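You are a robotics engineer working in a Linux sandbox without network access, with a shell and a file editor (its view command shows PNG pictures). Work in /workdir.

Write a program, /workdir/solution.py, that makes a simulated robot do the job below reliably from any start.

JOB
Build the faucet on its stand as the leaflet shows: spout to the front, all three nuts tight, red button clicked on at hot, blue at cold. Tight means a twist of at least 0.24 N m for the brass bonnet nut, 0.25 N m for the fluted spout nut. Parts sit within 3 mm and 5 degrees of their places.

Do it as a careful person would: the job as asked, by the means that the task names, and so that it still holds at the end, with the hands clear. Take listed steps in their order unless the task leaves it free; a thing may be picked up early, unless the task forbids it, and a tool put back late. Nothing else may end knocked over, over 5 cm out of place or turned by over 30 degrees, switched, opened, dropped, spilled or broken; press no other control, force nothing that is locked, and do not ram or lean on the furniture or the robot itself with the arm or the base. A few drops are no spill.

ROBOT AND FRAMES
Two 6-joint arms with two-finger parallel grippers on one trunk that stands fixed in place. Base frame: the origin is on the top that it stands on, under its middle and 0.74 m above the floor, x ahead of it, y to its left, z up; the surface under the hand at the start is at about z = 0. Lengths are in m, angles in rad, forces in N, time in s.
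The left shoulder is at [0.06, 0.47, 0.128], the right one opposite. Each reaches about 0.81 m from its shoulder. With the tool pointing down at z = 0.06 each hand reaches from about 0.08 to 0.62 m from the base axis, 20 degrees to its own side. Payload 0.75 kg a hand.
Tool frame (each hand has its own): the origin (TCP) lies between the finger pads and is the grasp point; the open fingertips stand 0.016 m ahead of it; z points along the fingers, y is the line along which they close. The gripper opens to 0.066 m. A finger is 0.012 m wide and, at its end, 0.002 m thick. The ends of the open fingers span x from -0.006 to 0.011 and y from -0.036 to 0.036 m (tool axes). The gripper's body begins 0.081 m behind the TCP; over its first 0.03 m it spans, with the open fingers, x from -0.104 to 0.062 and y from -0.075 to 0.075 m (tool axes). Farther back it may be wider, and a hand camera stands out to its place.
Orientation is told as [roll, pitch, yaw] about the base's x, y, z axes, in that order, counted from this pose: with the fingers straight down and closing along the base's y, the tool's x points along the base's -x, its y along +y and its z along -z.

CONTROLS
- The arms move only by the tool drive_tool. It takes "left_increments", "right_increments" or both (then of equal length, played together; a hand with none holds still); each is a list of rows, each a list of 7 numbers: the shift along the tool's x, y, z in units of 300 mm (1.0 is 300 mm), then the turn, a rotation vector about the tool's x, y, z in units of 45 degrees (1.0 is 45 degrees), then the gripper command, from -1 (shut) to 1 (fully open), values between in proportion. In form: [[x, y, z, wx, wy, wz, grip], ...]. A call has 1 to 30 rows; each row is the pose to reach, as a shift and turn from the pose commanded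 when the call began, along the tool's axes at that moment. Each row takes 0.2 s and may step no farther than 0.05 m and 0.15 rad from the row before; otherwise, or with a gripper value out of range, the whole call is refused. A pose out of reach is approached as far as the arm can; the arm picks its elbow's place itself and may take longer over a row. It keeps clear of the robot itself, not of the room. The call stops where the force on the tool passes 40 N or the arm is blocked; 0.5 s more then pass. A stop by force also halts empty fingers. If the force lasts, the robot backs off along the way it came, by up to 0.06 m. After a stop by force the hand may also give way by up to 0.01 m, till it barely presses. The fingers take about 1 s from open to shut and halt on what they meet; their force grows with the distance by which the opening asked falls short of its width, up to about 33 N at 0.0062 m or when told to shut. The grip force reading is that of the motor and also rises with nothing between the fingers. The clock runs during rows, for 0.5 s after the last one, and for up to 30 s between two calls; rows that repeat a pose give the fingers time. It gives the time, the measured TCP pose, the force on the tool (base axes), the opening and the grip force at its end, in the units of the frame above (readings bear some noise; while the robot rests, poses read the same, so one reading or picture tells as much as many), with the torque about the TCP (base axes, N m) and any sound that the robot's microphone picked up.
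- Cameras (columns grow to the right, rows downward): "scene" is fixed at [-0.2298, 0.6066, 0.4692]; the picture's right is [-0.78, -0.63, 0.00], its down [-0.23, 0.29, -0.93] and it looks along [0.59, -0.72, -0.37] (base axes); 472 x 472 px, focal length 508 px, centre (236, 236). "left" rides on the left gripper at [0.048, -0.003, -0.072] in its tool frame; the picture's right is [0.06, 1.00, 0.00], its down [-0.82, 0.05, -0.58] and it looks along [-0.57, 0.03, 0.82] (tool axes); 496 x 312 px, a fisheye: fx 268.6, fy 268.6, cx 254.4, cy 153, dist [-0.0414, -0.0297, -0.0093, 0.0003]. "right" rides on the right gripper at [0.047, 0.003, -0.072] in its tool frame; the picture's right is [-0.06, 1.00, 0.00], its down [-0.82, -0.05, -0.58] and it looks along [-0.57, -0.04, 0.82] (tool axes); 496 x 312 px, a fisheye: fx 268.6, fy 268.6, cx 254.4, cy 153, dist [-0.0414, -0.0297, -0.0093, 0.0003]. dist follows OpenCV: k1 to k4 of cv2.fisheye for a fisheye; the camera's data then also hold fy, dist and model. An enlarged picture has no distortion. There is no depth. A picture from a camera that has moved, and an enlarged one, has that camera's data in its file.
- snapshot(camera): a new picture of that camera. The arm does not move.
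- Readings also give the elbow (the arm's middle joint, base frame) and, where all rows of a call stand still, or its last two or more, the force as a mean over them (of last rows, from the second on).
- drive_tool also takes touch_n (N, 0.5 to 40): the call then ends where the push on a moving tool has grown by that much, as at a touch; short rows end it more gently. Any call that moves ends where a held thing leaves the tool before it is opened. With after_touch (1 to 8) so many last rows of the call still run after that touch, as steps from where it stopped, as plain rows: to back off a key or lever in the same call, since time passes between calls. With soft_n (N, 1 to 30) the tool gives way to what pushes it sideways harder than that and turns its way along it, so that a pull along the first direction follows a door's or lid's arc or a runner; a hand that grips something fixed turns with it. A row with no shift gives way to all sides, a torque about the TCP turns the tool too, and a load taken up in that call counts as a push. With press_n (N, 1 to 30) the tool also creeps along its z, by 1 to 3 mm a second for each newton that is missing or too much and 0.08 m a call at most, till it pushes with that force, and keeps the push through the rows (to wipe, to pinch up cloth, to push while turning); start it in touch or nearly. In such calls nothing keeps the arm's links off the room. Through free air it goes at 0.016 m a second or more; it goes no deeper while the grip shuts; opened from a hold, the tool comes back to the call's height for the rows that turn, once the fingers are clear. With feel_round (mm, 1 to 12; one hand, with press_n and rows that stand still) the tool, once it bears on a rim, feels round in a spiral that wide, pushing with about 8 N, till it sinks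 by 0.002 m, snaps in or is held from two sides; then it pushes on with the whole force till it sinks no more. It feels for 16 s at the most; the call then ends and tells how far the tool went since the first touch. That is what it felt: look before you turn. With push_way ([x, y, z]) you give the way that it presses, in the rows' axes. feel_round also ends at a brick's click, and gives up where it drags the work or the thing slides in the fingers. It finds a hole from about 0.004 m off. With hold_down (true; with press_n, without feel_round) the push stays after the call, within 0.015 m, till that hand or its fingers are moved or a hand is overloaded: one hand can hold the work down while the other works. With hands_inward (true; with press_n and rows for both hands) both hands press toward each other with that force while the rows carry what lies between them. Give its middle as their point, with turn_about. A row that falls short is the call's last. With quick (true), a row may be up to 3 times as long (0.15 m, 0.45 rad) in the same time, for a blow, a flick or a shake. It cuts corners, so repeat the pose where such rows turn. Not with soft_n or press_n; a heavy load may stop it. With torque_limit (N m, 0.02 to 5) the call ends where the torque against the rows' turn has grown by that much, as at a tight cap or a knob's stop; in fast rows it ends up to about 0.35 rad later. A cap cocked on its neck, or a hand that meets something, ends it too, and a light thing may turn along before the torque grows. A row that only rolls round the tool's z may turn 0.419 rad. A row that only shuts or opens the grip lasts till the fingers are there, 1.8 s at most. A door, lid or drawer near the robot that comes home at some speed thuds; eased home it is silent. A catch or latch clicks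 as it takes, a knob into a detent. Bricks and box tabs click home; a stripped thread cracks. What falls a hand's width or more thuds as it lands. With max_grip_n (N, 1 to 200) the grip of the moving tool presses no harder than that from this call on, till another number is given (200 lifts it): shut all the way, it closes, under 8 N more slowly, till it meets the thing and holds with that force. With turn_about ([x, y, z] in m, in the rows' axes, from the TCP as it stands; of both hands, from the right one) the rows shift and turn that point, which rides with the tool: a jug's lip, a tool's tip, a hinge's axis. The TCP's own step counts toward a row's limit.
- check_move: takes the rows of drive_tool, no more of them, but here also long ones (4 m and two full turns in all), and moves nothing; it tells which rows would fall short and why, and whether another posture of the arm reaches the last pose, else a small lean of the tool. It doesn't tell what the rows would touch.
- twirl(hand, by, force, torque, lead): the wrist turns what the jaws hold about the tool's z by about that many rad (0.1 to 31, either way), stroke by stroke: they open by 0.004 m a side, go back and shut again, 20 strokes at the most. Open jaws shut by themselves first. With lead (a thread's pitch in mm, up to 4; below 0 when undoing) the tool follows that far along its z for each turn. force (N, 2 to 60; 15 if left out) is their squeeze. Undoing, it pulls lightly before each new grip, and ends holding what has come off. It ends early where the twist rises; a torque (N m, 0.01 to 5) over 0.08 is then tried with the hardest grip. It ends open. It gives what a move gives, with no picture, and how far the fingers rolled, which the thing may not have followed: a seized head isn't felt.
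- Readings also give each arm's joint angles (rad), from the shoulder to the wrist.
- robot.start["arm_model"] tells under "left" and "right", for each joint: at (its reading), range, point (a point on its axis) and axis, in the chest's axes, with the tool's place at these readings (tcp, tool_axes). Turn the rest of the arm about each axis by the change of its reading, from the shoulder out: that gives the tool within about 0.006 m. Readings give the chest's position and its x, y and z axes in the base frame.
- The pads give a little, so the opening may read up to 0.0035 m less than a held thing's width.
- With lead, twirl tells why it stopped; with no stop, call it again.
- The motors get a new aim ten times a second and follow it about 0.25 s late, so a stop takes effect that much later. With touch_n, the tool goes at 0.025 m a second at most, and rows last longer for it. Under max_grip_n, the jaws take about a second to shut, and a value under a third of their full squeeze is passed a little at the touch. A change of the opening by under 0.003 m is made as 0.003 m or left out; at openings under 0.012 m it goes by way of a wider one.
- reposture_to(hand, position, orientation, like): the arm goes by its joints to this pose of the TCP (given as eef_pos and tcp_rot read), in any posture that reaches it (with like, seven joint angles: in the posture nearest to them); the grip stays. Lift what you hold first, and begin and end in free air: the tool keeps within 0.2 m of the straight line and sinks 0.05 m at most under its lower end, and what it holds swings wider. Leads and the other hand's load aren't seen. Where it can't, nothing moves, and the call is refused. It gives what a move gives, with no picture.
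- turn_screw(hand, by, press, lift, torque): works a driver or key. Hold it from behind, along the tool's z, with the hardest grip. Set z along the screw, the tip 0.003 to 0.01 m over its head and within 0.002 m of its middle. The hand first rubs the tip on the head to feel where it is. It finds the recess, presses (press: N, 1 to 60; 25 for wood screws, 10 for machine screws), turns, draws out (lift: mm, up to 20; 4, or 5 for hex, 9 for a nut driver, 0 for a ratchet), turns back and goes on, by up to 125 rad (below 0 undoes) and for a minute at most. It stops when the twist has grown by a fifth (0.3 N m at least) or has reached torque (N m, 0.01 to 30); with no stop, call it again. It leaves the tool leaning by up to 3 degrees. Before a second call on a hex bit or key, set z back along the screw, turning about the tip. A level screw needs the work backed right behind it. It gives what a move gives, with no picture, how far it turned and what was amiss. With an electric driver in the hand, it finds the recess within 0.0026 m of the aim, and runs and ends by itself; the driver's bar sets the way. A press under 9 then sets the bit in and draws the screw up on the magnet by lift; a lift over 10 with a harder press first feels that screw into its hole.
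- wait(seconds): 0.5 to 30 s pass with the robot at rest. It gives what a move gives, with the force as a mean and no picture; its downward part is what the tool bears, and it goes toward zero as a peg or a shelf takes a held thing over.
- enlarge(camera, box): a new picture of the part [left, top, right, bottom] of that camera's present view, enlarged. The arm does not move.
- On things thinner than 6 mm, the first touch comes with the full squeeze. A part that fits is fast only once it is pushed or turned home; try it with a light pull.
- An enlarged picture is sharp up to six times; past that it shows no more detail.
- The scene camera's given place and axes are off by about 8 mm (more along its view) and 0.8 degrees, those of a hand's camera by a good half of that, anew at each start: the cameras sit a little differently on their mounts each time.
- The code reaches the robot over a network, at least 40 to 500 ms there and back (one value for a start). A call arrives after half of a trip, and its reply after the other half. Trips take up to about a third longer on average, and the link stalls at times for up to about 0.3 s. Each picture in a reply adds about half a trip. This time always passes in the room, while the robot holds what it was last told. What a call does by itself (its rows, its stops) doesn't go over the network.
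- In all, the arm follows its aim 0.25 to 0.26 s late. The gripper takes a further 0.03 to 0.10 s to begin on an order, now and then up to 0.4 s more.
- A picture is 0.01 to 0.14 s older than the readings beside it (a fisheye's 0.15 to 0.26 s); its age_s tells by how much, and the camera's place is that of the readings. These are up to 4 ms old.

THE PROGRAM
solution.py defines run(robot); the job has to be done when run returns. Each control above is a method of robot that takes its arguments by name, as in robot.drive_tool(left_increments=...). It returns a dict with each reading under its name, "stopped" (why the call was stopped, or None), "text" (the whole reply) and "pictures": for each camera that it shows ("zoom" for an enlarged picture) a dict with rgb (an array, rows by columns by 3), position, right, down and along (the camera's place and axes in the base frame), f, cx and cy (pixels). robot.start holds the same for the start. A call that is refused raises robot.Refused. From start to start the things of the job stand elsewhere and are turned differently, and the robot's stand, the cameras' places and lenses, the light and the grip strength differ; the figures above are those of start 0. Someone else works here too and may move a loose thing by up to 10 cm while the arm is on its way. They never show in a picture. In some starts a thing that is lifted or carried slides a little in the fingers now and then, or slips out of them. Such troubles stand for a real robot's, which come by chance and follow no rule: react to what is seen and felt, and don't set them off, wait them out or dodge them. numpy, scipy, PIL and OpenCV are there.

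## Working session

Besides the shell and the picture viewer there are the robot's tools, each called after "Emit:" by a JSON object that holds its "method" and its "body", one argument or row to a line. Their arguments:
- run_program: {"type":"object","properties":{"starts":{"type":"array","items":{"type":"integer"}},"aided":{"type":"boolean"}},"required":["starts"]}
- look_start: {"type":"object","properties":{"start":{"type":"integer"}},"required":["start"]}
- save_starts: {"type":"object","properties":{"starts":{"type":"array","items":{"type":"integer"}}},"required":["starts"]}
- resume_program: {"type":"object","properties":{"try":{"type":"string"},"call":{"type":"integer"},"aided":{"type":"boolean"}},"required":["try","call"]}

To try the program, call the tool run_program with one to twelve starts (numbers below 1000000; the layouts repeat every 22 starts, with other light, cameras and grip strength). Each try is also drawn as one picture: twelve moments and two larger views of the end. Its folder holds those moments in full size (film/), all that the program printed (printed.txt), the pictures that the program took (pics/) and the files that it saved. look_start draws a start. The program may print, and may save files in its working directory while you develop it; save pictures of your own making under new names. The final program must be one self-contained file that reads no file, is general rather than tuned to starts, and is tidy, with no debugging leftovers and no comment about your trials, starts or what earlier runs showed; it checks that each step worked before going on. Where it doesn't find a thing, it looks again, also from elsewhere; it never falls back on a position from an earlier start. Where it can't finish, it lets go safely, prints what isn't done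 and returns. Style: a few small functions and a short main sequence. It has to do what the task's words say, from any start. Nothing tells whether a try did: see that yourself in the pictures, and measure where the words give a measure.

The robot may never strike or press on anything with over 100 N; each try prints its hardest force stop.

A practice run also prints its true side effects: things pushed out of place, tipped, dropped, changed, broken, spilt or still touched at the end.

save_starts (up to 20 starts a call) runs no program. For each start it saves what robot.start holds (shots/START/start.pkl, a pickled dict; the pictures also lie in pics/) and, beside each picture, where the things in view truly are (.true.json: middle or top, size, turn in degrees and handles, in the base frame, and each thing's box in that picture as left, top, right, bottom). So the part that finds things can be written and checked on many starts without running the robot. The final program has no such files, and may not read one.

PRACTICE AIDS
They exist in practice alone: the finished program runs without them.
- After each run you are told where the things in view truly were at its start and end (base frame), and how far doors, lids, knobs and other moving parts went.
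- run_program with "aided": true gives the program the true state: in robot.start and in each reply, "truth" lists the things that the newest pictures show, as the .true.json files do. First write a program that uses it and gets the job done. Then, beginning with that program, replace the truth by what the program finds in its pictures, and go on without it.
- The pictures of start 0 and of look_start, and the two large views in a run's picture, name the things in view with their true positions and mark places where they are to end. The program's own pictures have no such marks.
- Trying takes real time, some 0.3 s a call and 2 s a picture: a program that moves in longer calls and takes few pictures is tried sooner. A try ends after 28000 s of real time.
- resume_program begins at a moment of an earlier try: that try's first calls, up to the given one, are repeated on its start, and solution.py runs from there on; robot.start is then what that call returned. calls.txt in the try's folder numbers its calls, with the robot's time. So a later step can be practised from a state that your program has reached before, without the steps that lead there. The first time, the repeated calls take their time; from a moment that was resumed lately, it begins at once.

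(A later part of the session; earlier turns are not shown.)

```bash
cd /workdir; cat src/e_scene.py src/f_bench.py
```

```text
# ---------------------------------------------------------------- the bench

CELL = 2 * MM
XS, YS = np.arange(-0.26, 0.3, CELL), np.arange(-0.52, 0.52, CELL)
X, Y = np.meshgrid(XS, YS, indexing='ij')
ON_BOARD, ON_STAND = ((x0 < X) & (X < x1) & (y0 < Y) & (Y < y1) for x0, x1, y0, y1 in (BOARD, STAND))
FLOOR = np.where(ON_STAND, STAND_TOP, ON_BOARD * BOARD_TOP)
KERBS = cv2.dilate(FLOOR, np.ones((3, 3), np.uint8))
LEAFLET = np.maximum(X - BOARD[1] - 3 * MM, 0) * 1.75 * (abs(Y) < 0.27)
POSTS = np.vstack([shape.cloud + [0, y, STAND_TOP] for shape, y in ((SIDE_POST, HOT), (MIDDLE_POST, MIDDLE), (SIDE_POST, COLD))])
BARE = [((-52, 38, -60), (-26, 65, 25)), ((-9, -12, -50), (10, 12, 30))]


def cells(points):
    return tuple(np.clip(((points[..., k] - ticks[0]) / CELL + 0.5).astype(int), 0, len(ticks) - 1) for k, ticks in enumerate((XS, YS)))


def swollen(image, radius):
    size = 2 * round(radius / CELL) + 1
    return cv2.dilate(image.astype(np.float32), cv2.getStructuringElement(cv2.MORPH_ELLIPSE, (size, size)))


def relief(points):
    """A height map of points."""
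    heights = np.zeros(X.shape)
    np.maximum.at(heights, cells(points), points[:, 2])
    return cv2.morphologyEx(heights, cv2.MORPH_CLOSE, np.ones((3, 3), np.uint8))


def tones(view):
    """The picture's colours against that of the board."""
    rgb, shown = overhead(view, np.arange(*BOARD[:2], 8 * MM), np.arange(*BOARD[2:], 8 * MM), BOARD_TOP)
    wood = rgb[shown & (rgb[..., 0] > 1.3 * rgb[..., 2])]
    ratio = (cv2.GaussianBlur(view.rgb, None, 0.7) + 5) / (np.median(wood, 0) + 5 if len(wood) else 150)
    return (np.log(ratio) @ [[100, 0, 0], [-100, -100, 100], [0, 100, 0]]).astype(np.float32)


def coloured(tone, colour):
    return np.any([cv2.inRange(tone, low, high) for low, high in colour], 0)


class Survey:
    """Several wide views of the bench, searched together."""

    def __init__(self, views):
        self.views, self.tones = views, [tones(view) for view in views]
        self.near = [np.hypot(X - view.eye[0], Y - view.eye[1]) < 0.34 for view in views]

    def gathered(self, images, heights):
        """For each cell: the sum of the views' images at that height over it, and how many views show it."""
        total = np.zeros((*X.shape, 2))
        for view, near, image in zip(self.views, self.near, images):
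            pixels = view.pixels(np.c_[X[near], Y[near], heights[near]])
            x, y = np.clip(pixels + 0.5, 0, np.array(image.shape[::-1]) - 1).astype(int).T
            total[near] += np.c_[image[y, x], np.ones(len(x))] * view.clear[y, x, None]
        return total[..., 0], total[..., 1]

    def candidates(self, kind, rests, free):
        """The likeliest ways for the kind to rest, each with the cells where the colours allow it."""
        images, shares, options = [coloured(tone, kind.colour) for tone in self.tones], {}, []
        for rest in rests:
            share = 0
            for x, y, z in np.round(placed(rest, kind.spots * MM) / [CELL, CELL, 4 * MM]).astype(int):
                if z not in shares:
                    votes, voters = self.gathered(images, FLOOR + z * 4 * MM)
                    votes = (votes / (voters + 0.3)).astype(np.float32)
                    shares[z] = free * (votes - cv2.blur(votes, (45, 45)) / 3)
                share = share + np.roll(shares[z], (-x, -y), (0, 1)) / len(kind.spots)
            options.append(((share * free).max(), rest, np.flatnonzero(free & (share > 0.3))))
        return [(rest, chosen) for _, rest, chosen in sorted(options, key=lambda option: -option[0])[:60] if len(chosen)]

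    def clarity(self, shape, rest, feet):
        """How clearly the views show the shape's outline, for each of these places of its foot."""
        total, axes = np.zeros((2, len(feet))), rest[:3, :3]
        tiles = np.floor(feet[:, :2] / 0.07) @ [1, 100]
        for tile in np.unique(tiles):
            chosen = np.flatnonzero(tiles == tile)
            middle = feet[chosen].mean(0)
            for view, near in zip(self.views, self.near):
                if near[cells(middle)] and view.shows(view.pixels(feet[chosen] + 10 * MM * UP)).any():
                    points, along = rough_outline(shape, tuple(np.round(5 * unit(view.eye - middle) @ axes)))
                    total[:, chosen] += view.agreement(points @ axes.T, along @ axes.T, feet[chosen], 1.2 * MM)
        return total[0] / (total[1] + 0.5)

    def find(self, kind, rests, count, free):
        """Up to count parts of a kind; the cells that they take up are struck from free."""
        sightings, parts = [], []
        for rest, chosen in self.candidates(kind, rests, free & ~(ON_STAND & (len(rests) > 100))):
            feet = np.c_[X.flat[chosen], Y.flat[chosen], FLOOR.flat[chosen]] + rest[:3, 3]
            clarity = self.clarity(kind.shape, rest, feet)
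            sightings += [(clarity[k], pose(feet[k], rest[:3, :3])) for k in np.flatnonzero(clarity > kind.clarity)]
        for clarity, place in sorted(sightings, key=lambda sighting: -sighting[0]):
            if len(parts) <= count and free[cells(placed(place, kind.spots * MM))].all():  #D
                log('   found', kind.name, '%.2f' % clarity, brief(place), 'SPARE' if len(parts) == count else '')  #D
                if len(parts) == count: break  #D
            if len(parts) < count and free[cells(placed(place, kind.spots * MM))].all():
                parts.append(Part(kind, settled(kind.shape, place)))
                free &= ~footprint(parts[-1], 4 * MM)
        return parts

    def clutter(self):
        """A height map of all that shows on the board, such as holders, and of bulky things beside it."""
        edges, voters = self.gathered([np.hypot(*view.grain(1.0)[..., :2].T).T for view in self.views], FLOOR + 8 * MM)
        low = cv2.medianBlur((edges > 0.3 * (voters + 1)).astype(np.uint8), 3) > 0
        low &= swollen(~ON_BOARD | ON_STAND, 8 * MM) == 0
        heights = (BOARD_TOP + 16 * MM) * (swollen(swollen(low, 4 * MM) == 0, 8 * MM) == 0)
        bare, solid = [coloured(tone, BARE) for tone in self.tones], ~ON_BOARD & (LEAFLET == 0)
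        for height in (40 * MM, 60 * MM, 80 * MM):
            votes, voters = self.gathered(bare, np.full(X.shape, height))
            solid &= (votes == 0) & (voters > 1)
            heights[swollen(swollen(~solid, 14 * MM) == 0, 14 * MM) > 0] = height
        return heights


def settled(shape, place):
    """The pose that a part takes where it lies across the edge of the board."""
    points = placed(place, shape.cloud)
    floor = FLOOR[cells(points)]
    if np.ptp(floor) != BOARD_TOP:
        return place
    levers = np.c_[np.ones(len(points)), points[:, :2] - place[:2, 3]]
    rise, along_x, along_y = linprog(levers.mean(0), -levers, points[:, 2] - floor, bounds=(None, None)).x
    return nudged(place, np.array([0, 0, rise, along_y, -along_x, 0])) if np.hypot(along_x, along_y) > 0.05 else place


def footprint(part, margin):
    """The cells that a part covers, with its holes and a margin."""
    covered = cv2.morphologyEx(relief(part.cloud() + UP), cv2.MORPH_CLOSE, cv2.getStructuringElement(cv2.MORPH_ELLIPSE, (17, 17)))
    return swollen(covered, margin) > 0


class Room:
    """Tells how far points keep from a height map."""

    def __init__(self, heights):
        self.layers = np.array([swollen(heights, margin * MM) for margin in range(0, 13, 2)])

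    def clearance(self, points):
        """In mm, up to 12; below 0 where they hit."""
        return 2 * (self.layers[(slice(None), *cells(points))] < points[:, 2]).all(1).sum() - 2

    def lift(self, points):
        """How far the points must rise to pass over everything near them."""
        return (self.layers[-1][cells(points)] - points[:, 2]).max()


class Bench:
    """The two hands, and what they know of the things on the bench."""

    def __init__(self, robot):
        self.hands = Hand(robot, 'right'), Hand(robot, 'left')
        self.loose, self.fitted, self.clutter = [], [], np.zeros(X.shape)
        self.busy = None

    def heights(self, without=None):
        clouds = [part.cloud() for part in self.loose + self.fitted if part is not without]
        return np.maximum.reduce([FLOOR, LEAFLET, relief(np.vstack([POSTS, *clouds]))])

    def top(self, place):
        """The height of a post with what is on it."""
        return self.heights()[np.hypot(X - place[0, 3], Y - place[1, 3]) < 15 * MM].max()

    def rooms(self, part):
        """What surely, and what may be in the way of the fingers that handle a part."""
        heights = self.heights(without=part) * (swollen(relief(POSTS), 10 * MM) == 0)
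        return Room(heights), Room(np.maximum(heights, self.clutter * ~footprint(part, 6 * MM)))

    def nearest_hand(self, place):
        return min(self.hands, key=lambda hand: np.linalg.norm(place[:3, 3] - hand.shoulder))

    def park(self):
        if self.busy:
            self.travel(self.busy, pose([-0.05, 0.39 * self.busy.outward, 0.26], pointing(-0.5 * self.busy.outward)))
        self.busy = None

    def travel(self, hand, goal):
        """Takes a hand to a pose, over whatever lies between and with the other hand out of the way."""
        if self.busy is not hand:
            self.park()
        self.busy, origin, goal = hand, hand.tool, hand.within_reach(goal)
        end, stretch = hand.angles_for(goal), gap(origin, goal)[:3]
        if end is None:
            raise Trouble('a place is out of reach')
        room = Room(np.maximum(np.maximum(self.heights(), self.clutter), 85 * MM))
        body = np.vstack([gripper(hand.opening), *([hand.load.cloud()] if hand.load else [])])
        shares = np.linspace(0, 1, 2 + int(max(np.linalg.norm(stretch) / 0.025, abs(end - hand.angles).max() / 0.1)))
        way = [pose(origin[:3, 3] + share * stretch, hand.true_forward(hand.angles + share * (end - hand.angles))[0][:3, :3])
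               for share in shares]
        lifts = np.array([max(room.lift(placed(tool, body)), 0) + 12 * MM for tool in way])
        lifts = (lifts - abs(shares[:, None] - shares) * np.linalg.norm(stretch[:2])).max(1)
        way = [*map(raised, way, lifts), *(raised(goal, height * MM) for height in (12, 8, 5, 2.5, 0))]
        hand.move(*map(hand.within_reach, way))

    def look_from(self, hand, x, y, z, inward, lean=0):
        """A located view from the hand's own side of the bench, or None."""
        hand.opening = OPEN
        self.travel(hand, pose([x, y * hand.outward, z], pointing(-inward * hand.outward, lean)))
        return hand.locate()


# ---------------------------------------------------------------- getting to know the bench

def find_stand(bench):
    right, left = bench.hands
    left.move(pose([0.22, 0.33, 0.27], pointing(-0.5)))
    for x, y, yaw in ((0.33, -0.15, 0), (0.25, -0.1, 0), (0.3, -0.2, 0.5), (0.3, -0.05, -0.5)):
        right.move(pose([x, y, 0.28], pointing(yaw)))
        kit = find_kit(right.picture([20, 0, 490, 200]))
        if kit is not None:
            right.kit = left.kit = kit
            return
    raise Trouble('the stand is nowhere to be seen')


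def calibrate(bench):
    """Lets each hand learn its errors from the kit, and where its fingertips are."""
    base = np.zeros(4)
    for hand in bench.hands:
        hand.errors[14:18], sightings = base, []
        views = [bench.look_from(hand, 0, *where) for where in ((0.2, 0.22, 0), (0.2, 0.22, 0.7), (0.28, 0.2, 1.5), (0.2, 0.17, 0.3, 0.35))]
        for where in ((0.28, 0.14, 0.5), (0.25, 0.16, -0.5), (0.25, 0.14, 1, 0.3), (0.22, 0.14, 0), (0.3, 0.17, 0.2)):
            if sum(share > 0.75 for share, _ in sightings) < 2:
                views.append(bench.look_from(hand, 0, *where))
                sightings.append(hand.find_fingertips())
        share, hand.seat = max(sightings, key=lambda sighting: sighting[0])
        if share < 0.5 or sum(view is not None for view in views) < 3:
            raise Trouble(f'the {hand.side} hand cannot find its bearings')
        base = hand.errors[14:18]


VIEWPOINTS = ((0, 0.17, 0, 0), (0.03, 0.17, 1.2, 0.2), (0.02, 0.27, 1.57, 0), (0.02, 0.38, 1.57, 0), (0.08, 0.28, 0, 0.1),
              (-0.02, 0.27, -0.3, 0), (-0.12, 0.24, 0, 0))


def survey(bench, wanted):
    """Finds the parts that are still to be fitted; it looks again from elsewhere while the wanted kind is missing."""
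    views = []
    for back, out in ((0, 0), (-0.07, -0.06), (0.03, 0.06)):
        for hand in sorted(bench.hands, key=lambda hand: hand is not bench.busy):
            views += [bench.look_from(hand, x + back, y + out, 0.19, inward, lean) for x, y, inward, lean in VIEWPOINTS]
        for view in filter(None, views[-14:]): keep(view, 'wide')  #D
        seen, bench.loose = Survey([view for view in views if view]), []
        free = (LEAFLET == 0) & (swollen(relief(POSTS), 2 * MM) == 0)
        for kind in KINDS:
            missing = kind.count - sum(part.kind is kind for part in bench.fitted)
            for rests in (kind.rests, kind.falls):
                parts = seen.find(kind, rests, missing, free) if missing and rests else []
                bench.loose += parts
                missing -= len(parts)
        bench.clutter = seen.clutter()
        if any(part.kind is wanted for part in bench.loose):
            return
    raise Trouble(f'no {wanted.name} is to be seen')


# ---------------------------------------------------------------- planning

STEEP = (45, -45, 52, -52, 60, -60, 67, -67)


@dataclass
class Carry:
    """A way to take a part to a goal; hold is the tool's pose in the part's frame."""
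    hand: Hand
    part: Part
    grip: Grip
    hold: np.ndarray
    goal: np.ndarray


def effort(hand, tool, above, opening, rooms):
    """How awkward it is for a hand to come down by so much to a pose; infinite where it cannot."""
    arm = hand.arm(raised(tool, above))
    stretch = np.linalg.norm(arm)
    if stretch > 0.592:
        return np.inf
    points = np.vstack([placed(tool, gripper(opening)), placed(raised(tool, above / 2), gripper(OPEN))])
    sure, likely = (room.clearance(points) for room in rooms)
    roll, lean = wrapped(bearing(-tool[:, 0]) - bearing(arm)), np.pi - tilt(tool)
    costs = np.array([(12 - sure) / 4, (12 - likely) / 8, max(stretch - 0.56, 0) / 0.015, roll / 1.3])
    return costs @ costs + lean / 0.12 if sure >= 0 else np.inf


def holds(part, grip):
    """Each way for the fingers to take the part where it lies, with how far the floor keeps them up."""
    for pitch in STEEP if tilt(part.place) > 1 else grip.pitches:
        for spin in grip.spins:
            tool = part.place @ grip.tool(spin, pitch)
            tips = placed(tool, gripper(grip.approach * MM)[:30])
            lift = max((KERBS[cells(tips)] + 0.8 * MM - tips[:, 2]).max(), 0)
            if abs(tool[2, 1]) < 0.25 and lift < 7 * MM:
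                yield invert(part.place) @ raised(tool, lift), lift


def plan(bench, part, grip, goals, above):
    """The least awkward way to bring a part down by so much to one of the goals (each with a cost), or None."""
    rooms = bench.rooms(part)
    takes = [(effort(hand, part.place @ hold, 55 * MM, grip.approach * MM, rooms) + lift / (2 * MM), hand, hold)
             for hold, lift in holds(part, grip) for hand in bench.hands]
    least, best = np.inf, None
    for take, hand, hold in sorted(takes, key=lambda option: option[0]):
        for extra, goal in goals:
            if take + extra >= least:
                break
            total = take + extra + effort(hand, raised(goal @ hold, 2 * MM), above, grip.release * MM, rooms)
            if total < least and all(hand.angles_for(place @ hold) is not None for place in (part.place, goal)):
                least, best = total, Carry(hand, part, grip, hold, goal)
    if best: log('  plan', part.kind.name, best.hand.side, '%.1f' % least, brieft(part.place @ best.hold), '->', brieft(best.goal @ best.hold))  #D
    return best


def come_over(bench, part, grip):
    """Brings the handiest hand over a part on its post; gives that hand and its pose in the part's frame."""
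    rooms = bench.rooms(part)
    options = [(effort(hand, part.place @ hold, 25 * MM, grip.approach * MM, rooms)
                + (np.linalg.norm(gap(hand.tool, part.place @ hold)[3:]) if hand is bench.busy else 4), hand, hold)
               for hold, _ in holds(part, grip) for hand in bench.hands]
    _, hand, hold = min(options, key=lambda option: option[0])
    tool, hand.opening = part.place @ hold, OPEN * 0.6
    bench.travel(hand, raised(tool, max(bench.top(part.place) + 26 * MM - tool[2, 3], 25 * MM)))
    hand.locate()
    hand.jaws(grip.approach * MM)
    hand.move(hand.within_reach(raised(tool, hand.above(tool) - 5 * MM)), pace=2 * MM)
    return hand, hold


def free_places(bench, part, seat):
    """Where a part can be laid down, each place with what it costs to take it to its seat from there."""
    taken = (np.maximum(bench.heights(), bench.clutter) > FLOOR) | ON_STAND
    barred = (swollen(taken, 22 * MM) > 0) | (swollen(FLOOR, 12 * MM) + swollen(-FLOOR, 12 * MM) > 0)
    kind, hand, rooms, places = part.kind, bench.nearest_hand(seat), bench.rooms(part), []
    for spot in lattice(0.3, 0.015, BACK, LEFT):
        if -0.18 < spot[0] < 0.15 and not barred[cells(spot)]:
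            cost = None
            for rest in rests(range(0, 360, 30), kind.droop, kind.droop / 3):
                goal = raised(pose(spot), FLOOR[cells(spot)]) @ rest
                if not barred[cells(placed(goal, kind.shape.cloud[::15]))].any():
                    if cost is None or not kind.shape.round:
                        cost = min(effort(hand, goal @ kind.grip.tool(spin, 0), 55 * MM, kind.grip.approach * MM, rooms)
                                   for spin in kind.grip.spins[::3 if kind.shape.round else 1])
                    places.append((cost + np.linalg.norm(gap(goal, seat)[:2]) / 0.04, goal))
    return sorted(places, key=lambda place: place[0])
```

```bash
cd /workdir; cat src/g_skills.py src/h_steps.py
```

```text
# ---------------------------------------------------------------- taking and laying down

def sight(hand, part, place, shifts, swing):
    """A part's pose and how clearly it shows, from a close look; it may be shifted, and its far end swung round."""
    shape = part.kind.shape
    view = hand.close_up(placed(place, shape.cloud))
    turns = np.zeros((1, 3)) if shape.round and tilt(place) < 1 else lattice(swing / shape.size, MM / shape.size, UP)
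    found, clarity = match(view, shape, place, shifts, turns)
    tag = ('held ' if hand.load else 'pre ' if shifts[:, 0].any() else 'set ') + part.kind.name  #D
    log('  ', tag, keep_fit(view, tag, shape, found), brief(found), 'moved', mm(gap(place, found)), 'c %.2f' % clarity, truth(hand.robot, tag, found))  #D
    return found, clarity / part.kind.clarity


def take_hold(hand, part, grip, hold):
    """Brings the open fingers down round a part and grips it."""
    tool, inside = part.place @ hold, grip.shut > grip.approach
    if inside:
        hand.move(raised(tool, 2 * MM), pace=4 * MM)
        sink(hand, raised(tool, -4 * MM), 4)
        part.place = raised(part.place, hand.above(tool) + grip.low * MM)
        tool = part.place @ hold
    for _ in range(8 if inside else 3):
        hand.move(tool, pace=4 * MM)
        if inside: log('    level', mm(gap(tool, hand.tool))[:3])  #D
        if abs(hand.above(tool)) < 0.4 * MM or not inside and hand.above(tool) < 0.8 * MM:
            break
    log('   reach', mm(gap(tool, hand.tool)), hand.force)  #D
    if hand.above(tool) > 2.5 * MM:
        raise Trouble(f'something keeps the fingers from the {part.kind.name}')
    hand.jaws(grip.shut * MM)
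    log('   shut', mm(gap(tool, hand.tool))[:3], 'w %.1f' % (hand.width / MM), 'f', hand.reply[hand.side + '_grasp_force'])  #D
    hand.grip, hand.load = grip, Part(part.kind, invert(hand.tool) @ part.place)
    hand.load.place[1, 3] = invert(hold)[1, 3]
    check_grip(hand)


def check_grip(hand):
    if not hand.holding():
        raise Trouble(f'the {hand.load.kind.name} is not in the fingers')


def pick_up(bench, carry):
    hand, part, grip = carry.hand, carry.part, carry.grip
    hand.opening, tool = OPEN, part.place @ carry.hold
    above = min(part.cloud()[:, 2].max() - tool[2, 3] + 30 * MM, 55 * MM)
    bench.travel(hand, raised(tool, above))
    hand.locate()
    part.place, clarity = sight(hand, part, part.place, lattice(6 * MM, 0.5 * MM, BACK, LEFT), 6 * MM)
    if clarity < 0.6:
        raise Trouble(f'the {part.kind.name} is not where it was')
    hand.jaws(grip.approach * MM)
    hand.move(raised(part.place @ carry.hold, above - 8 * MM), pace=3 * MM)
    take_hold(hand, part, grip, carry.hold)
    bench.loose.remove(part)
    hand.rise(15 * MM, pace=MM)
    log('   lifted w %.1f' % (hand.width / MM))  #D
    hand.rise(25 * MM)


def let_go(hand):
    """Opens the fingers and draws them up; returns the part."""
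    part, hand.load = Part(hand.load.kind, hand.tool @ hand.load.place), None
    hand.follow([hand.angles], 0)
    hand.jaws(hand.grip.release * MM)
    hand.rise(20 * MM)
    return part


def lay_down(bench, hand, goal):
    tool = goal @ invert(hand.load.place)
    bench.travel(hand, raised(tool, 12 * MM))
    sink(hand, tool, 4)
    check_grip(hand)
    part = let_go(hand)
    log('   laid', brief(part.place))  #D
    part.place = pose([*part.place[:2, 3], goal[2, 3]], goal[:3, :3])
    bench.loose.append(part)
    return part


def free_hand(bench):
    """After a mishap: lays down what the hand still holds, else opens it, and draws it up."""
    hand = bench.busy
    if hand.load and hand.holding():
        part, hold = Part(hand.load.kind, hand.tool @ hand.load.place), invert(hand.load.place)
        rooms, places = bench.rooms(part), free_places(bench, part, part.place)[:400]
        _, goal = min(places, key=lambda place: place[0] + effort(hand, place[1] @ hold, 30 * MM, hand.grip.release * MM, rooms))
        hand.rise(np.clip(bench.top(part.place) + 5 * MM - part.place[2, 3], 5 * MM, 90 * MM))
        lay_down(bench, hand, goal)
    elif hand.load:
        let_go(hand)
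    else:
        hand.jaws(min(hand.width + 8 * MM, OPEN))
        hand.rise(30 * MM)


# ---------------------------------------------------------------- fitting by touch

TIGHT = 0.45  # N m at the wrist's motor: what the nuts need, the joint's friction and a margin


def sink(hand, aim, most):
    """Lowers the hand to just past aim, or until a push of most newtons moves it no farther."""
    push, snaps, step = 0, hand.snaps, 3 * MM
    trace = []  #D
    while push <= most and hand.above(aim) > -2 * MM and hand.snaps == snaps:
        height = hand.above(aim)
        angles = hand.path([raised(aim, height - step)], 1)[-1]
        order = angles + hand.lead(angles, hand.downward(), push)
        if not hand.send([(hand.order + order) / 2, order]):
            hand.check_stop()
            break
        sunk = height - hand.above(aim)
        trace.append('%.1f/%.0f' % (hand.above(aim) / MM, hand.force[2]))  #D
        push = max(0, push + 4 * (sunk < step / 2) - 2 * (sunk > 1.5 * step))
        if hand.force[2] > 32 and sunk < 0.6 * MM:
            break
    log('   sink', most, ' '.join(trace if len(trace) < 9 else trace[:3] + ['..'] + trace[-5:]), mm(gap(aim, hand.tool))[:2], hand.force[:2])  #D


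def wiggle(hand, aim, radius):
    """Presses lightly and feels round in a circle, with a slight twist."""
    centre = raised(aim, hand.above(aim) - MM)
    steps = [size * radius * np.array([np.cos(angle), np.sin(angle), 0, 0, 0, 10 * np.sin(2 * angle)])
             for angle, size in zip(np.arange(12) * np.pi / 4, [0.5, *[1] * 9, 0.5, 0])]
    if not hand.follow(hand.path([nudged(centre, step) for step in steps], 1), 5, hand.downward()):
        hand.check_stop()
    log('   wiggle %.1f' % (radius / MM), mm(gap(aim, hand.tool))[:3])  #D


def lower(hand, aim, push, slack):
    """Brings the held part down its post until the hand is at aim or within slack of it, feeling for the way where it is held up."""
    sink(hand, aim, 4)
    level, tries = hand.above(aim), 0
    while hand.above(aim) > (1.5 * MM if tries < 2 else slack):
        if tries == 4:
            raise Trouble(f'the {hand.load.kind.name} does not go on')
        tries += 1
        wiggle(hand, aim, (0.2 + tries) * MM)
        sink(hand, aim, push)
        if hand.above(aim) < level - 4 * MM:
            level, tries = hand.above(aim), 1


def press_on(bench, part, push, below):
    """Presses on a part's face until it gives no more; tells how far it stands above its place, down to so far below."""
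    hand, hold = come_over(bench, part, part.kind.face)
    aim = part.place @ hold
    sink(hand, raised(aim, -below), push)
    proud = hand.above(aim)
    hand.follow([hand.angles], 0)
    hand.opening = part.kind.face.release * MM
    hand.rise(15 * MM)
    log('   proud %.1f' % (proud / MM))  #D
    return proud


def screw_stroke(hand, rows):
    """Turns the held nut clockwise by two thirds of a turn, pressing lightly; tells whether it got tight on the way."""
    clockwise = -np.sign(hand.true_forward(hand.angles)[1][5, 5]) * np.eye(6)[5]
    order = hand.angles + hand.lead(hand.angles, hand.downward(), 2) * (clockwise == 0)
    for stretch in np.linspace(0, 240 * DEGREE, rows + 1)[1:].reshape(-1, 30):
        if not hand.send([order + clockwise * angle for angle in stretch], torque_limit=0.12):
            break
    else:
        log('   stroke', brieft(hand.tool), 'w %.1f Mz %.2f' % (hand.width / MM, hand.twist), hand.force)  #D
        return False
    order[5] = hand.angles[5]
    for _ in range(12):
        order = order + clockwise * 3 * DEGREE
        if not hand.send([order] * 2):
            raise Trouble('a nut jams')
        log('    creep', brieft(hand.tool), 'lag %.2f Mz %.2f w %.1f' % ((order - hand.angles) @ clockwise * STIFFNESS[5], hand.twist, hand.width / MM))  #D
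        if hand.twist > TIGHT:
            return True
    return False


def tighten(bench, part, seat):
    """Screws a nut down to the height seat, stroke by stroke."""
    hand, grip = bench.nearest_hand(part.place), part.kind.grip
    first = bearing(hand.arm(part.place)) + 135 * DEGREE
    position, flat = [*part.place[:2, 3], seat + grip.tool(0, 0)[2, 3] + 3 * MM], bearing(part.place[:, 0])
    hand.opening = grip.release * MM
    for stroke in range(12):
        tool = pose(position, pointing(first + wrapped(flat - first, 60 * DEGREE)))
        if stroke == 0:
            bench.travel(hand, raised(tool, 45 * MM))
            hand.locate()
        else:
            hand.follow([np.r_[hand.angles[:5], hand.angles_for(tool)[5]]], 0, quick=True)
        hand.move(tool, pace=5 * MM)
        hand.jaws(0)
        if not -3 < hand.width / MM - grip.width < 7:
            raise Trouble(f'the fingers missed the {part.kind.name}')
        tight, flat = screw_stroke(hand, 30 if stroke < 4 else 60), bearing(-hand.tool[:, 0])
        hand.follow([hand.angles], 0)
        hand.jaws(grip.release * MM)
        part.place = upright(*position[:2], seat if tight else part.place[2, 3], flat)
        if tight:
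            return hand.rise(20 * MM)
    raise Trouble(f'the {part.kind.name} does not get tight')


def square_up(bench, part, yaws):
    """Looks how a part is turned on its post, and turns it until it is near one of the yaws."""
    for _ in range(4):
        hand = bench.nearest_hand(part.place)
        hand.opening, middle = OPEN, part.cloud().mean(0)
        bench.travel(hand, upright(*middle[:2], 0.19 + part.kind.shape.size / 5, bearing(hand.arm(part.place))) @ pose([-0.03, 0, 0], pointing(0)))
        hand.locate()
        place, clarity = sight(hand, part, part.place, lattice(MM, 0.5 * MM, UP), 0.2 * part.kind.shape.size)
        if clarity < 0.6:
            raise Trouble(f'the {part.kind.name} does not show on its post')
        part.place = upright(*part.place[:3, 3], bearing(place[:, 0]))
        error = min((wrapped(bearing(place[:, 0]) - yaw * DEGREE) for yaw in yaws), key=abs)
        if abs(error) < min(3 * DEGREE, 3 * MM / part.kind.shape.size):
            return
        hand, hold = come_over(bench, part, part.kind.lever)
        take_hold(hand, part, part.kind.lever, hold)
        aim = goal = part.place @ upright(0, 0, 0, -error) @ invert(hand.load.place)
        for _ in range(4):
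            hand.move(aim, pace=2 * MM, press=0)
            aim = nudged(aim, 0.8 * gap(hand.tool, goal) * [1, 1, 0, 0, 0, 1])
            log('    swing', mm(gap(goal, hand.tool)), hand.force)  #D
        part.place = upright(*part.place[:3, 3], bearing(let_go(hand).place[:, 0]))
    raise Trouble(f'the {part.kind.name} cannot be set straight')


# ---------------------------------------------------------------- the leaflet's steps

@dataclass(frozen=True)
class Step:
    """A part goes on the post at y. Its foot is carried down to stop, or within slack of it, and pushed (N) to its seat;
    a nut is then screwed down by its thread (mm)."""
    kind: Kind
    y: float
    stop: float
    slack: float
    seat: float
    push: float = 4
    thread: float = 0
    yaws: tuple = tuple(range(0, 360, 15))

    def place(self, height, yaw=0):
        return upright(0, self.y, height * MM, yaw * DEGREE)


STEPS = (Step(deck_plate, MIDDLE, 42.5, 8, 42.5, yaws=(0, 180)),
         *(Step(cartridge, y, 58, 6, 52, push=32) for y in (COLD, HOT)),
         *(Step(gasket, y, 86, 15, 78.6, push=32) for y in (HOT, COLD)),
         *(Step(bonnet_nut, y, 70, 8, 70, thread=7) for y in (COLD, HOT)),
         Step(diverter, MIDDLE, 97, 8, 92),
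         Step(seal_ring, MIDDLE, 116.7, 1.5, 56),
         Step(spout, MIDDLE, 60, 8, 60, yaws=(180,)),
         Step(seal_ring, MIDDLE, 116.7, 1.5, 102),
         Step(spout_nut, MIDDLE, 112.3, 4, 112.3, thread=6.3),
         *(Step(dome, y, 56, 8, 56) for y in (COLD, HOT)),
         *(Step(handle, y, 94, 8, 94, push=12, yaws=(0, 90, 180, 270)) for y in (HOT, COLD)),
         Step(red_button, HOT, 115.3, 3.5, 114, push=32),
         Step(blue_button, COLD, 115.3, 3.5, 114, push=32))


def headroom(bench, step):
    """How far above its stop a part has to come in over the post."""
    return bench.top(step.place(0)) + (9 - step.stop) * MM


def fetch(bench, step):
    """Takes up a part for the step, by way of a free place where one grip or one hand will not do."""
    if not any(part.kind is step.kind for part in bench.loose):
        survey(bench, step.kind)
    kind, seat = step.kind, step.place(step.seat)
    part = min((part for part in bench.loose if part.kind is kind), key=lambda part: np.linalg.norm(gap(part.place, seat)[:2]))
    goals = [(0, step.place(step.stop, yaw)) for yaw in step.yaws]
    pegged = kind is seal_ring and part.place[2, 3] > FLOOR[cells(part.place[:3, 3])] + 4 * MM
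    askew = not kind.droop and 0.05 < tilt(part.place) < 1
    carry = None if pegged or askew else plan(bench, part, kind.grip, goals, headroom(bench, step))
    if carry is None:
        relay = plan(bench, part, kind.carry or kind.grip, free_places(bench, part, seat), 30 * MM)
        if relay:
            pick_up(bench, relay)
            carry = plan(bench, lay_down(bench, relay.hand, relay.goal), kind.grip, goals, headroom(bench, step))
    if carry is None:
        raise Trouble(f'the {kind.name} cannot be reached')
    pick_up(bench, carry)
    return carry


def put_on(bench, carry, step):
    """Sets the held part on its post; returns it as it was let go."""
    hand, above = carry.hand, headroom(bench, step)
    bench.travel(hand, raised(carry.goal, above) @ invert(hand.load.place))
    hand.locate()
    check_grip(hand)
    place, _ = sight(hand, hand.load, hand.tool @ hand.load.place, lattice(3 * MM, 0.5 * MM, BACK, LEFT), 6 * MM)
    hand.load.place = invert(hand.tool) @ place
    aim = carry.goal @ invert(hand.load.place)
    hand.move(raised(aim, above - 5 * MM), pace=2 * MM)
    log('   over', mm(gap(aim, hand.tool)), 'headroom %.0f' % (above / MM))  #D
    lower(hand, aim, step.push, step.slack * MM)
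    check_grip(hand)
    return let_go(hand)


def sits(bench, part, step):
    """Presses a part home; tells whether it is on its post at all."""
    for _ in range(2):
        proud = press_on(bench, part, step.push, step.thread * MM) / MM
        if proud < 2:
            return proud > -1.9 - step.thread
    raise Trouble(f'the {part.kind.name} does not go home')


def do_step(bench, step):
    """Fits one part; after a mishap it frees the hand, finds out where the part has got to, and goes on from there."""
    part, near_post = Part(step.kind, step.place(step.seat, step.yaws[0])), False
    for attempt in range(7):
        try:
            if attempt:
                free_hand(bench)
            if not (near_post and sits(bench, part, step)):
                bench.loose, near_post = [] if attempt else bench.loose, False
                carry, near_post = fetch(bench, step), True
                left = put_on(bench, carry, step).place
                part.place = step.place(step.seat, bearing(left[:, 0]) / DEGREE)
                if (step.stop > step.seat or abs(left[2, 3] - part.place[2, 3]) > 1.5 * MM) and not sits(bench, part, step):
                    raise Trouble(f'the {part.kind.name} is not on its post')
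            if step.thread:
                tighten(bench, part, (step.seat - step.thread) * MM)
            bench.fitted.append(part)
            return
        except Trouble as trouble:
            print(f'{trouble}; trying again')
            log('  TROUBLE', trouble)  #D
    raise Trouble(f'the {step.kind.name} could not be fitted')


def set_straight(bench, kind):
    for part, step in zip(bench.fitted, STEPS):
        if part.kind is kind:
            square_up(bench, part, step.yaws)


def run(robot):
    robot = Spy(robot)  #D
    bench = Bench(robot)
    find_stand(bench)
    calibrate(bench)
    for step in STEPS:
        checkpoint(bench, step)  #D
        do_step(bench, step)
        set_straight(bench, {spout_nut: spout, handle: handle}.get(step.kind))
    bench.park()
```

```bash
cd /workdir; cat dev.py
```

```text
# ---- development aids
import pickle, time, os, resource
np.set_printoptions(precision=2, suppress=True, linewidth=200)
_LOG = open('dev.log', 'w') if __name__ != 'lib' else None
def log(*a):
    print(*a, file=_LOG, flush=True)
_N = [0]
def keep(view, tag, **kw):
    _N[0] += 1
    name = 'k%03d_%s' % (_N[0], tag.replace(' ', ''))
    cv2.imwrite(name + '.png', view.rgb[..., ::-1].astype(np.uint8))
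    pickle.dump(dict(f=view.f, centre=view.centre, camera=view.camera, clear=np.packbits(view.clear), **kw), open(name + '.pkl', 'wb'))
    return name
def mm(step):
    return np.r_[step[:3] * 1000, np.degrees(step[3:])].round(1)
def brief(p):
    return '(%.1f %.1f %.1f y%.0f t%.1f)' % (*p[:3, 3] * 1000, np.degrees(bearing(p[:, 0] if p[2, 2] > 0.5 else p[:, 2])), np.degrees(tilt(p)))
def brieft(p):
    return '(%.1f %.1f %.1f h%.0f l%.0f)' % (*p[:3, 3] * 1000, np.degrees(bearing(-p[:, 0])), 180 - np.degrees(tilt(p)))

class Spy:
    """Counts calls, logs texts."""
    def __init__(self, robot, n=0):
        self._r, self.n, self.start, self.Refused, self.truth, self.x0 = robot, n, robot.start, robot.Refused, robot.start.get('truth'), None
    def __getattr__(self, name):
        f = getattr(self._r, name)
        def call(**kw):
            r = f(**kw); self.n += 1
            if r.get('truth'): self.truth = r['truth']
            extra = [l for l in r['text'].split('\n') if not l.startswith(('time', 'left_', 'right_', 'chest', 'truth', 'stops so far', 'left joints allow', 'right joints allow')) and name != 'enlarge']
            if extra: log('   #%d %s:' % (self.n, name), ' | '.join(extra)[:400])
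            return r
        return call
def draw(view, shape, place):
    cam = invert(place) @ view.camera
    px = view.pixels(shape.outline(cam[:3, 3])[0], cam)
    im = np.ascontiguousarray(view.rgb.astype(np.uint8)[..., ::-1])
    for p in px[view.shows(px)]: cv2.circle(im, tuple(int(t) for t in np.round(p * 8)), 8, (0, 255, 0), -1, cv2.LINE_AA, 3)
    return im
def keep_fit(view, tag, shape, place, **kw):
    name = keep(view, tag, place=place, **kw); cv2.imwrite('o' + name[1:] + '.jpg', draw(view, shape, place)[::-1, ::-1]); return name[:4]

_NAMES = {'deck plate': 'plate', 'seal ring': 'seal ring', 'red button': 'red', 'blue button': 'blue', 'spout': 'swing', 'spout nut': 'spout nut', 'bonnet nut': 'bonnet'}
def truth(robot, tag, place):
    """The true pose of the nearest such thing, relative to place."""
    if not getattr(robot, 'truth', None): return ''
    name = tag.split(' ', 1)[1]
    things = robot.truth['things'] if isinstance(robot.truth, dict) else robot.truth
    for t in things:
        if 'plate' in t['name'] and robot.x0 is None: robot.x0 = 0.289 if t['centre'][0] < 0.46 else 0.389
    if robot.x0 is None: return ''
    c = [t for t in things if _NAMES.get(name, name) in t['name']]
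    if not c: return 'TRUE none'
    k = next(k for k in KINDS if k.name == name)
    mid = placed(place, (k.shape.cloud.min(0) + k.shape.cloud.max(0)) / 2)
    t = min(c, key=lambda t: np.linalg.norm(np.array(t['centre']) - [robot.x0, -0.08, 0] - mid))
    return 'TRUE d%s z%.0f y%.0f t%.0f' % (((np.array(t['centre']) - [robot.x0, -0.08, 0] - mid) * 1000).round(1), t['foot_top_z'][0] * 1000, t['yaw'] + 90, t['tilt'])

def checkpoint(bench, step):
    i = next(i for i, s in enumerate(STEPS) if s is step); robot = bench.hands[0].robot
    log('== STEP %d %s y=%.0f call %d t=%.0f %s cpu %.0f rss %.0f' % (i, step.kind.name, step.y * 1000, robot.n, max(h.reply['time'] for h in bench.hands), time.strftime('%H:%M:%S'), time.process_time(), resource.getrusage(0).ru_maxrss / 1024))
    parts = lambda ps: [(p.kind.name, p.place) for p in ps]
    hands = [{k: ({a: b for a, b in v.items() if a != 'pictures'} if k == 'reply' else v) for k, v in h.__dict__.items() if k not in ('robot', 'chain', 'grip')} for h in bench.hands]
    pickle.dump(dict(hands=hands, chains=[h.chain.__dict__ for h in bench.hands], loose=parts(bench.loose), fitted=parts(bench.fitted), clutter=bench.clutter.astype(np.float16), busy=bench.busy and bench.busy.side, n=robot.n, x0=robot.x0), open('cp%02d.pkl' % i, 'wb'))

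def restore(robot, path):
    d = pickle.load(open(path, 'rb')); robot = Spy(robot, d['n']); robot.x0 = d['x0']
    bench = Bench.__new__(Bench); hands = []
    for hd, cd in zip(d['hands'], d['chains']):
        h = Hand.__new__(Hand); h.__dict__.update(hd); h.grip = None; h.robot = robot; h.chain = Chain.__new__(Chain); h.chain.__dict__.update(cd); hands.append(h)
    kinds = {k.name: k for k in KINDS}
    bench.hands, bench.clutter = tuple(hands), d['clutter'].astype(float)
    bench.loose, bench.fitted = ([Part(kinds[n], p) for n, p in d[key]] for key in ('loose', 'fitted'))
    bench.busy = next((h for h in hands if h.side == d['busy']), None)
    return bench

_TRACE = open('trace.log', 'w') if __name__ != 'lib' else None
_RAW = open('raw.pkl', 'wb') if __name__ != 'lib' else None
def trace_call(h, batch):
    t = h.tool
    print('#%d %s rows %d' % (h.robot.n, h.side[0], len(batch)), brieft(t), 'F', h.force.round(0), 'w %.1f/%.1f' % (h.width / MM, h.opening / MM), 'lag', ((batch[-1] - h.angles) * 1000).round(0), 'bias', (h.bias * 1000).round(0), 'dq', ((h.angles - getattr(h, '_q', h.angles)) * 1000).round(0), file=_TRACE, flush=True)
    pickle.dump(dict(n=h.robot.n, side=h.side, before=getattr(h, '_q', h.angles), order0=h.order, batch=np.array(batch), angles=h.angles, force=h.force, bias=h.bias, load=h.load and h.load.kind.name, stopped=h.reply['stopped']), _RAW); _RAW.flush()
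    h._q = h.angles

def resume(path, first, last):
    def run(robot):
        bench = restore(robot, '/workdir/runs/%s/cp%02d.pkl' % (path, first))
        for step in STEPS[first:last + 1]:
            checkpoint(bench, step); do_step(bench, step)
            set_straight(bench, {spout_nut: spout, handle: handle}.get(step.kind))
        bench.park()
    return run

# surveys of parallel tries take turns, to keep within this machine's memory
import fcntl, ctypes
_init, _clutter = Survey.__init__, Survey.clutter
def _locked_init(self, views):
    self._lock = open('/tmp/survey%d.lock' % (os.getpid() % 2), 'w'); fcntl.flock(self._lock, fcntl.LOCK_EX); _init(self, views)
def _locked_clutter(self):
    out = _clutter(self)
    for v in self.views: v.grains.clear()
    self.tones = None; ctypes.CDLL('libc.so.6').malloc_trim(0); self._lock.close()
    return out
Survey.__init__, Survey.clutter = _locked_init, _locked_clutter
```

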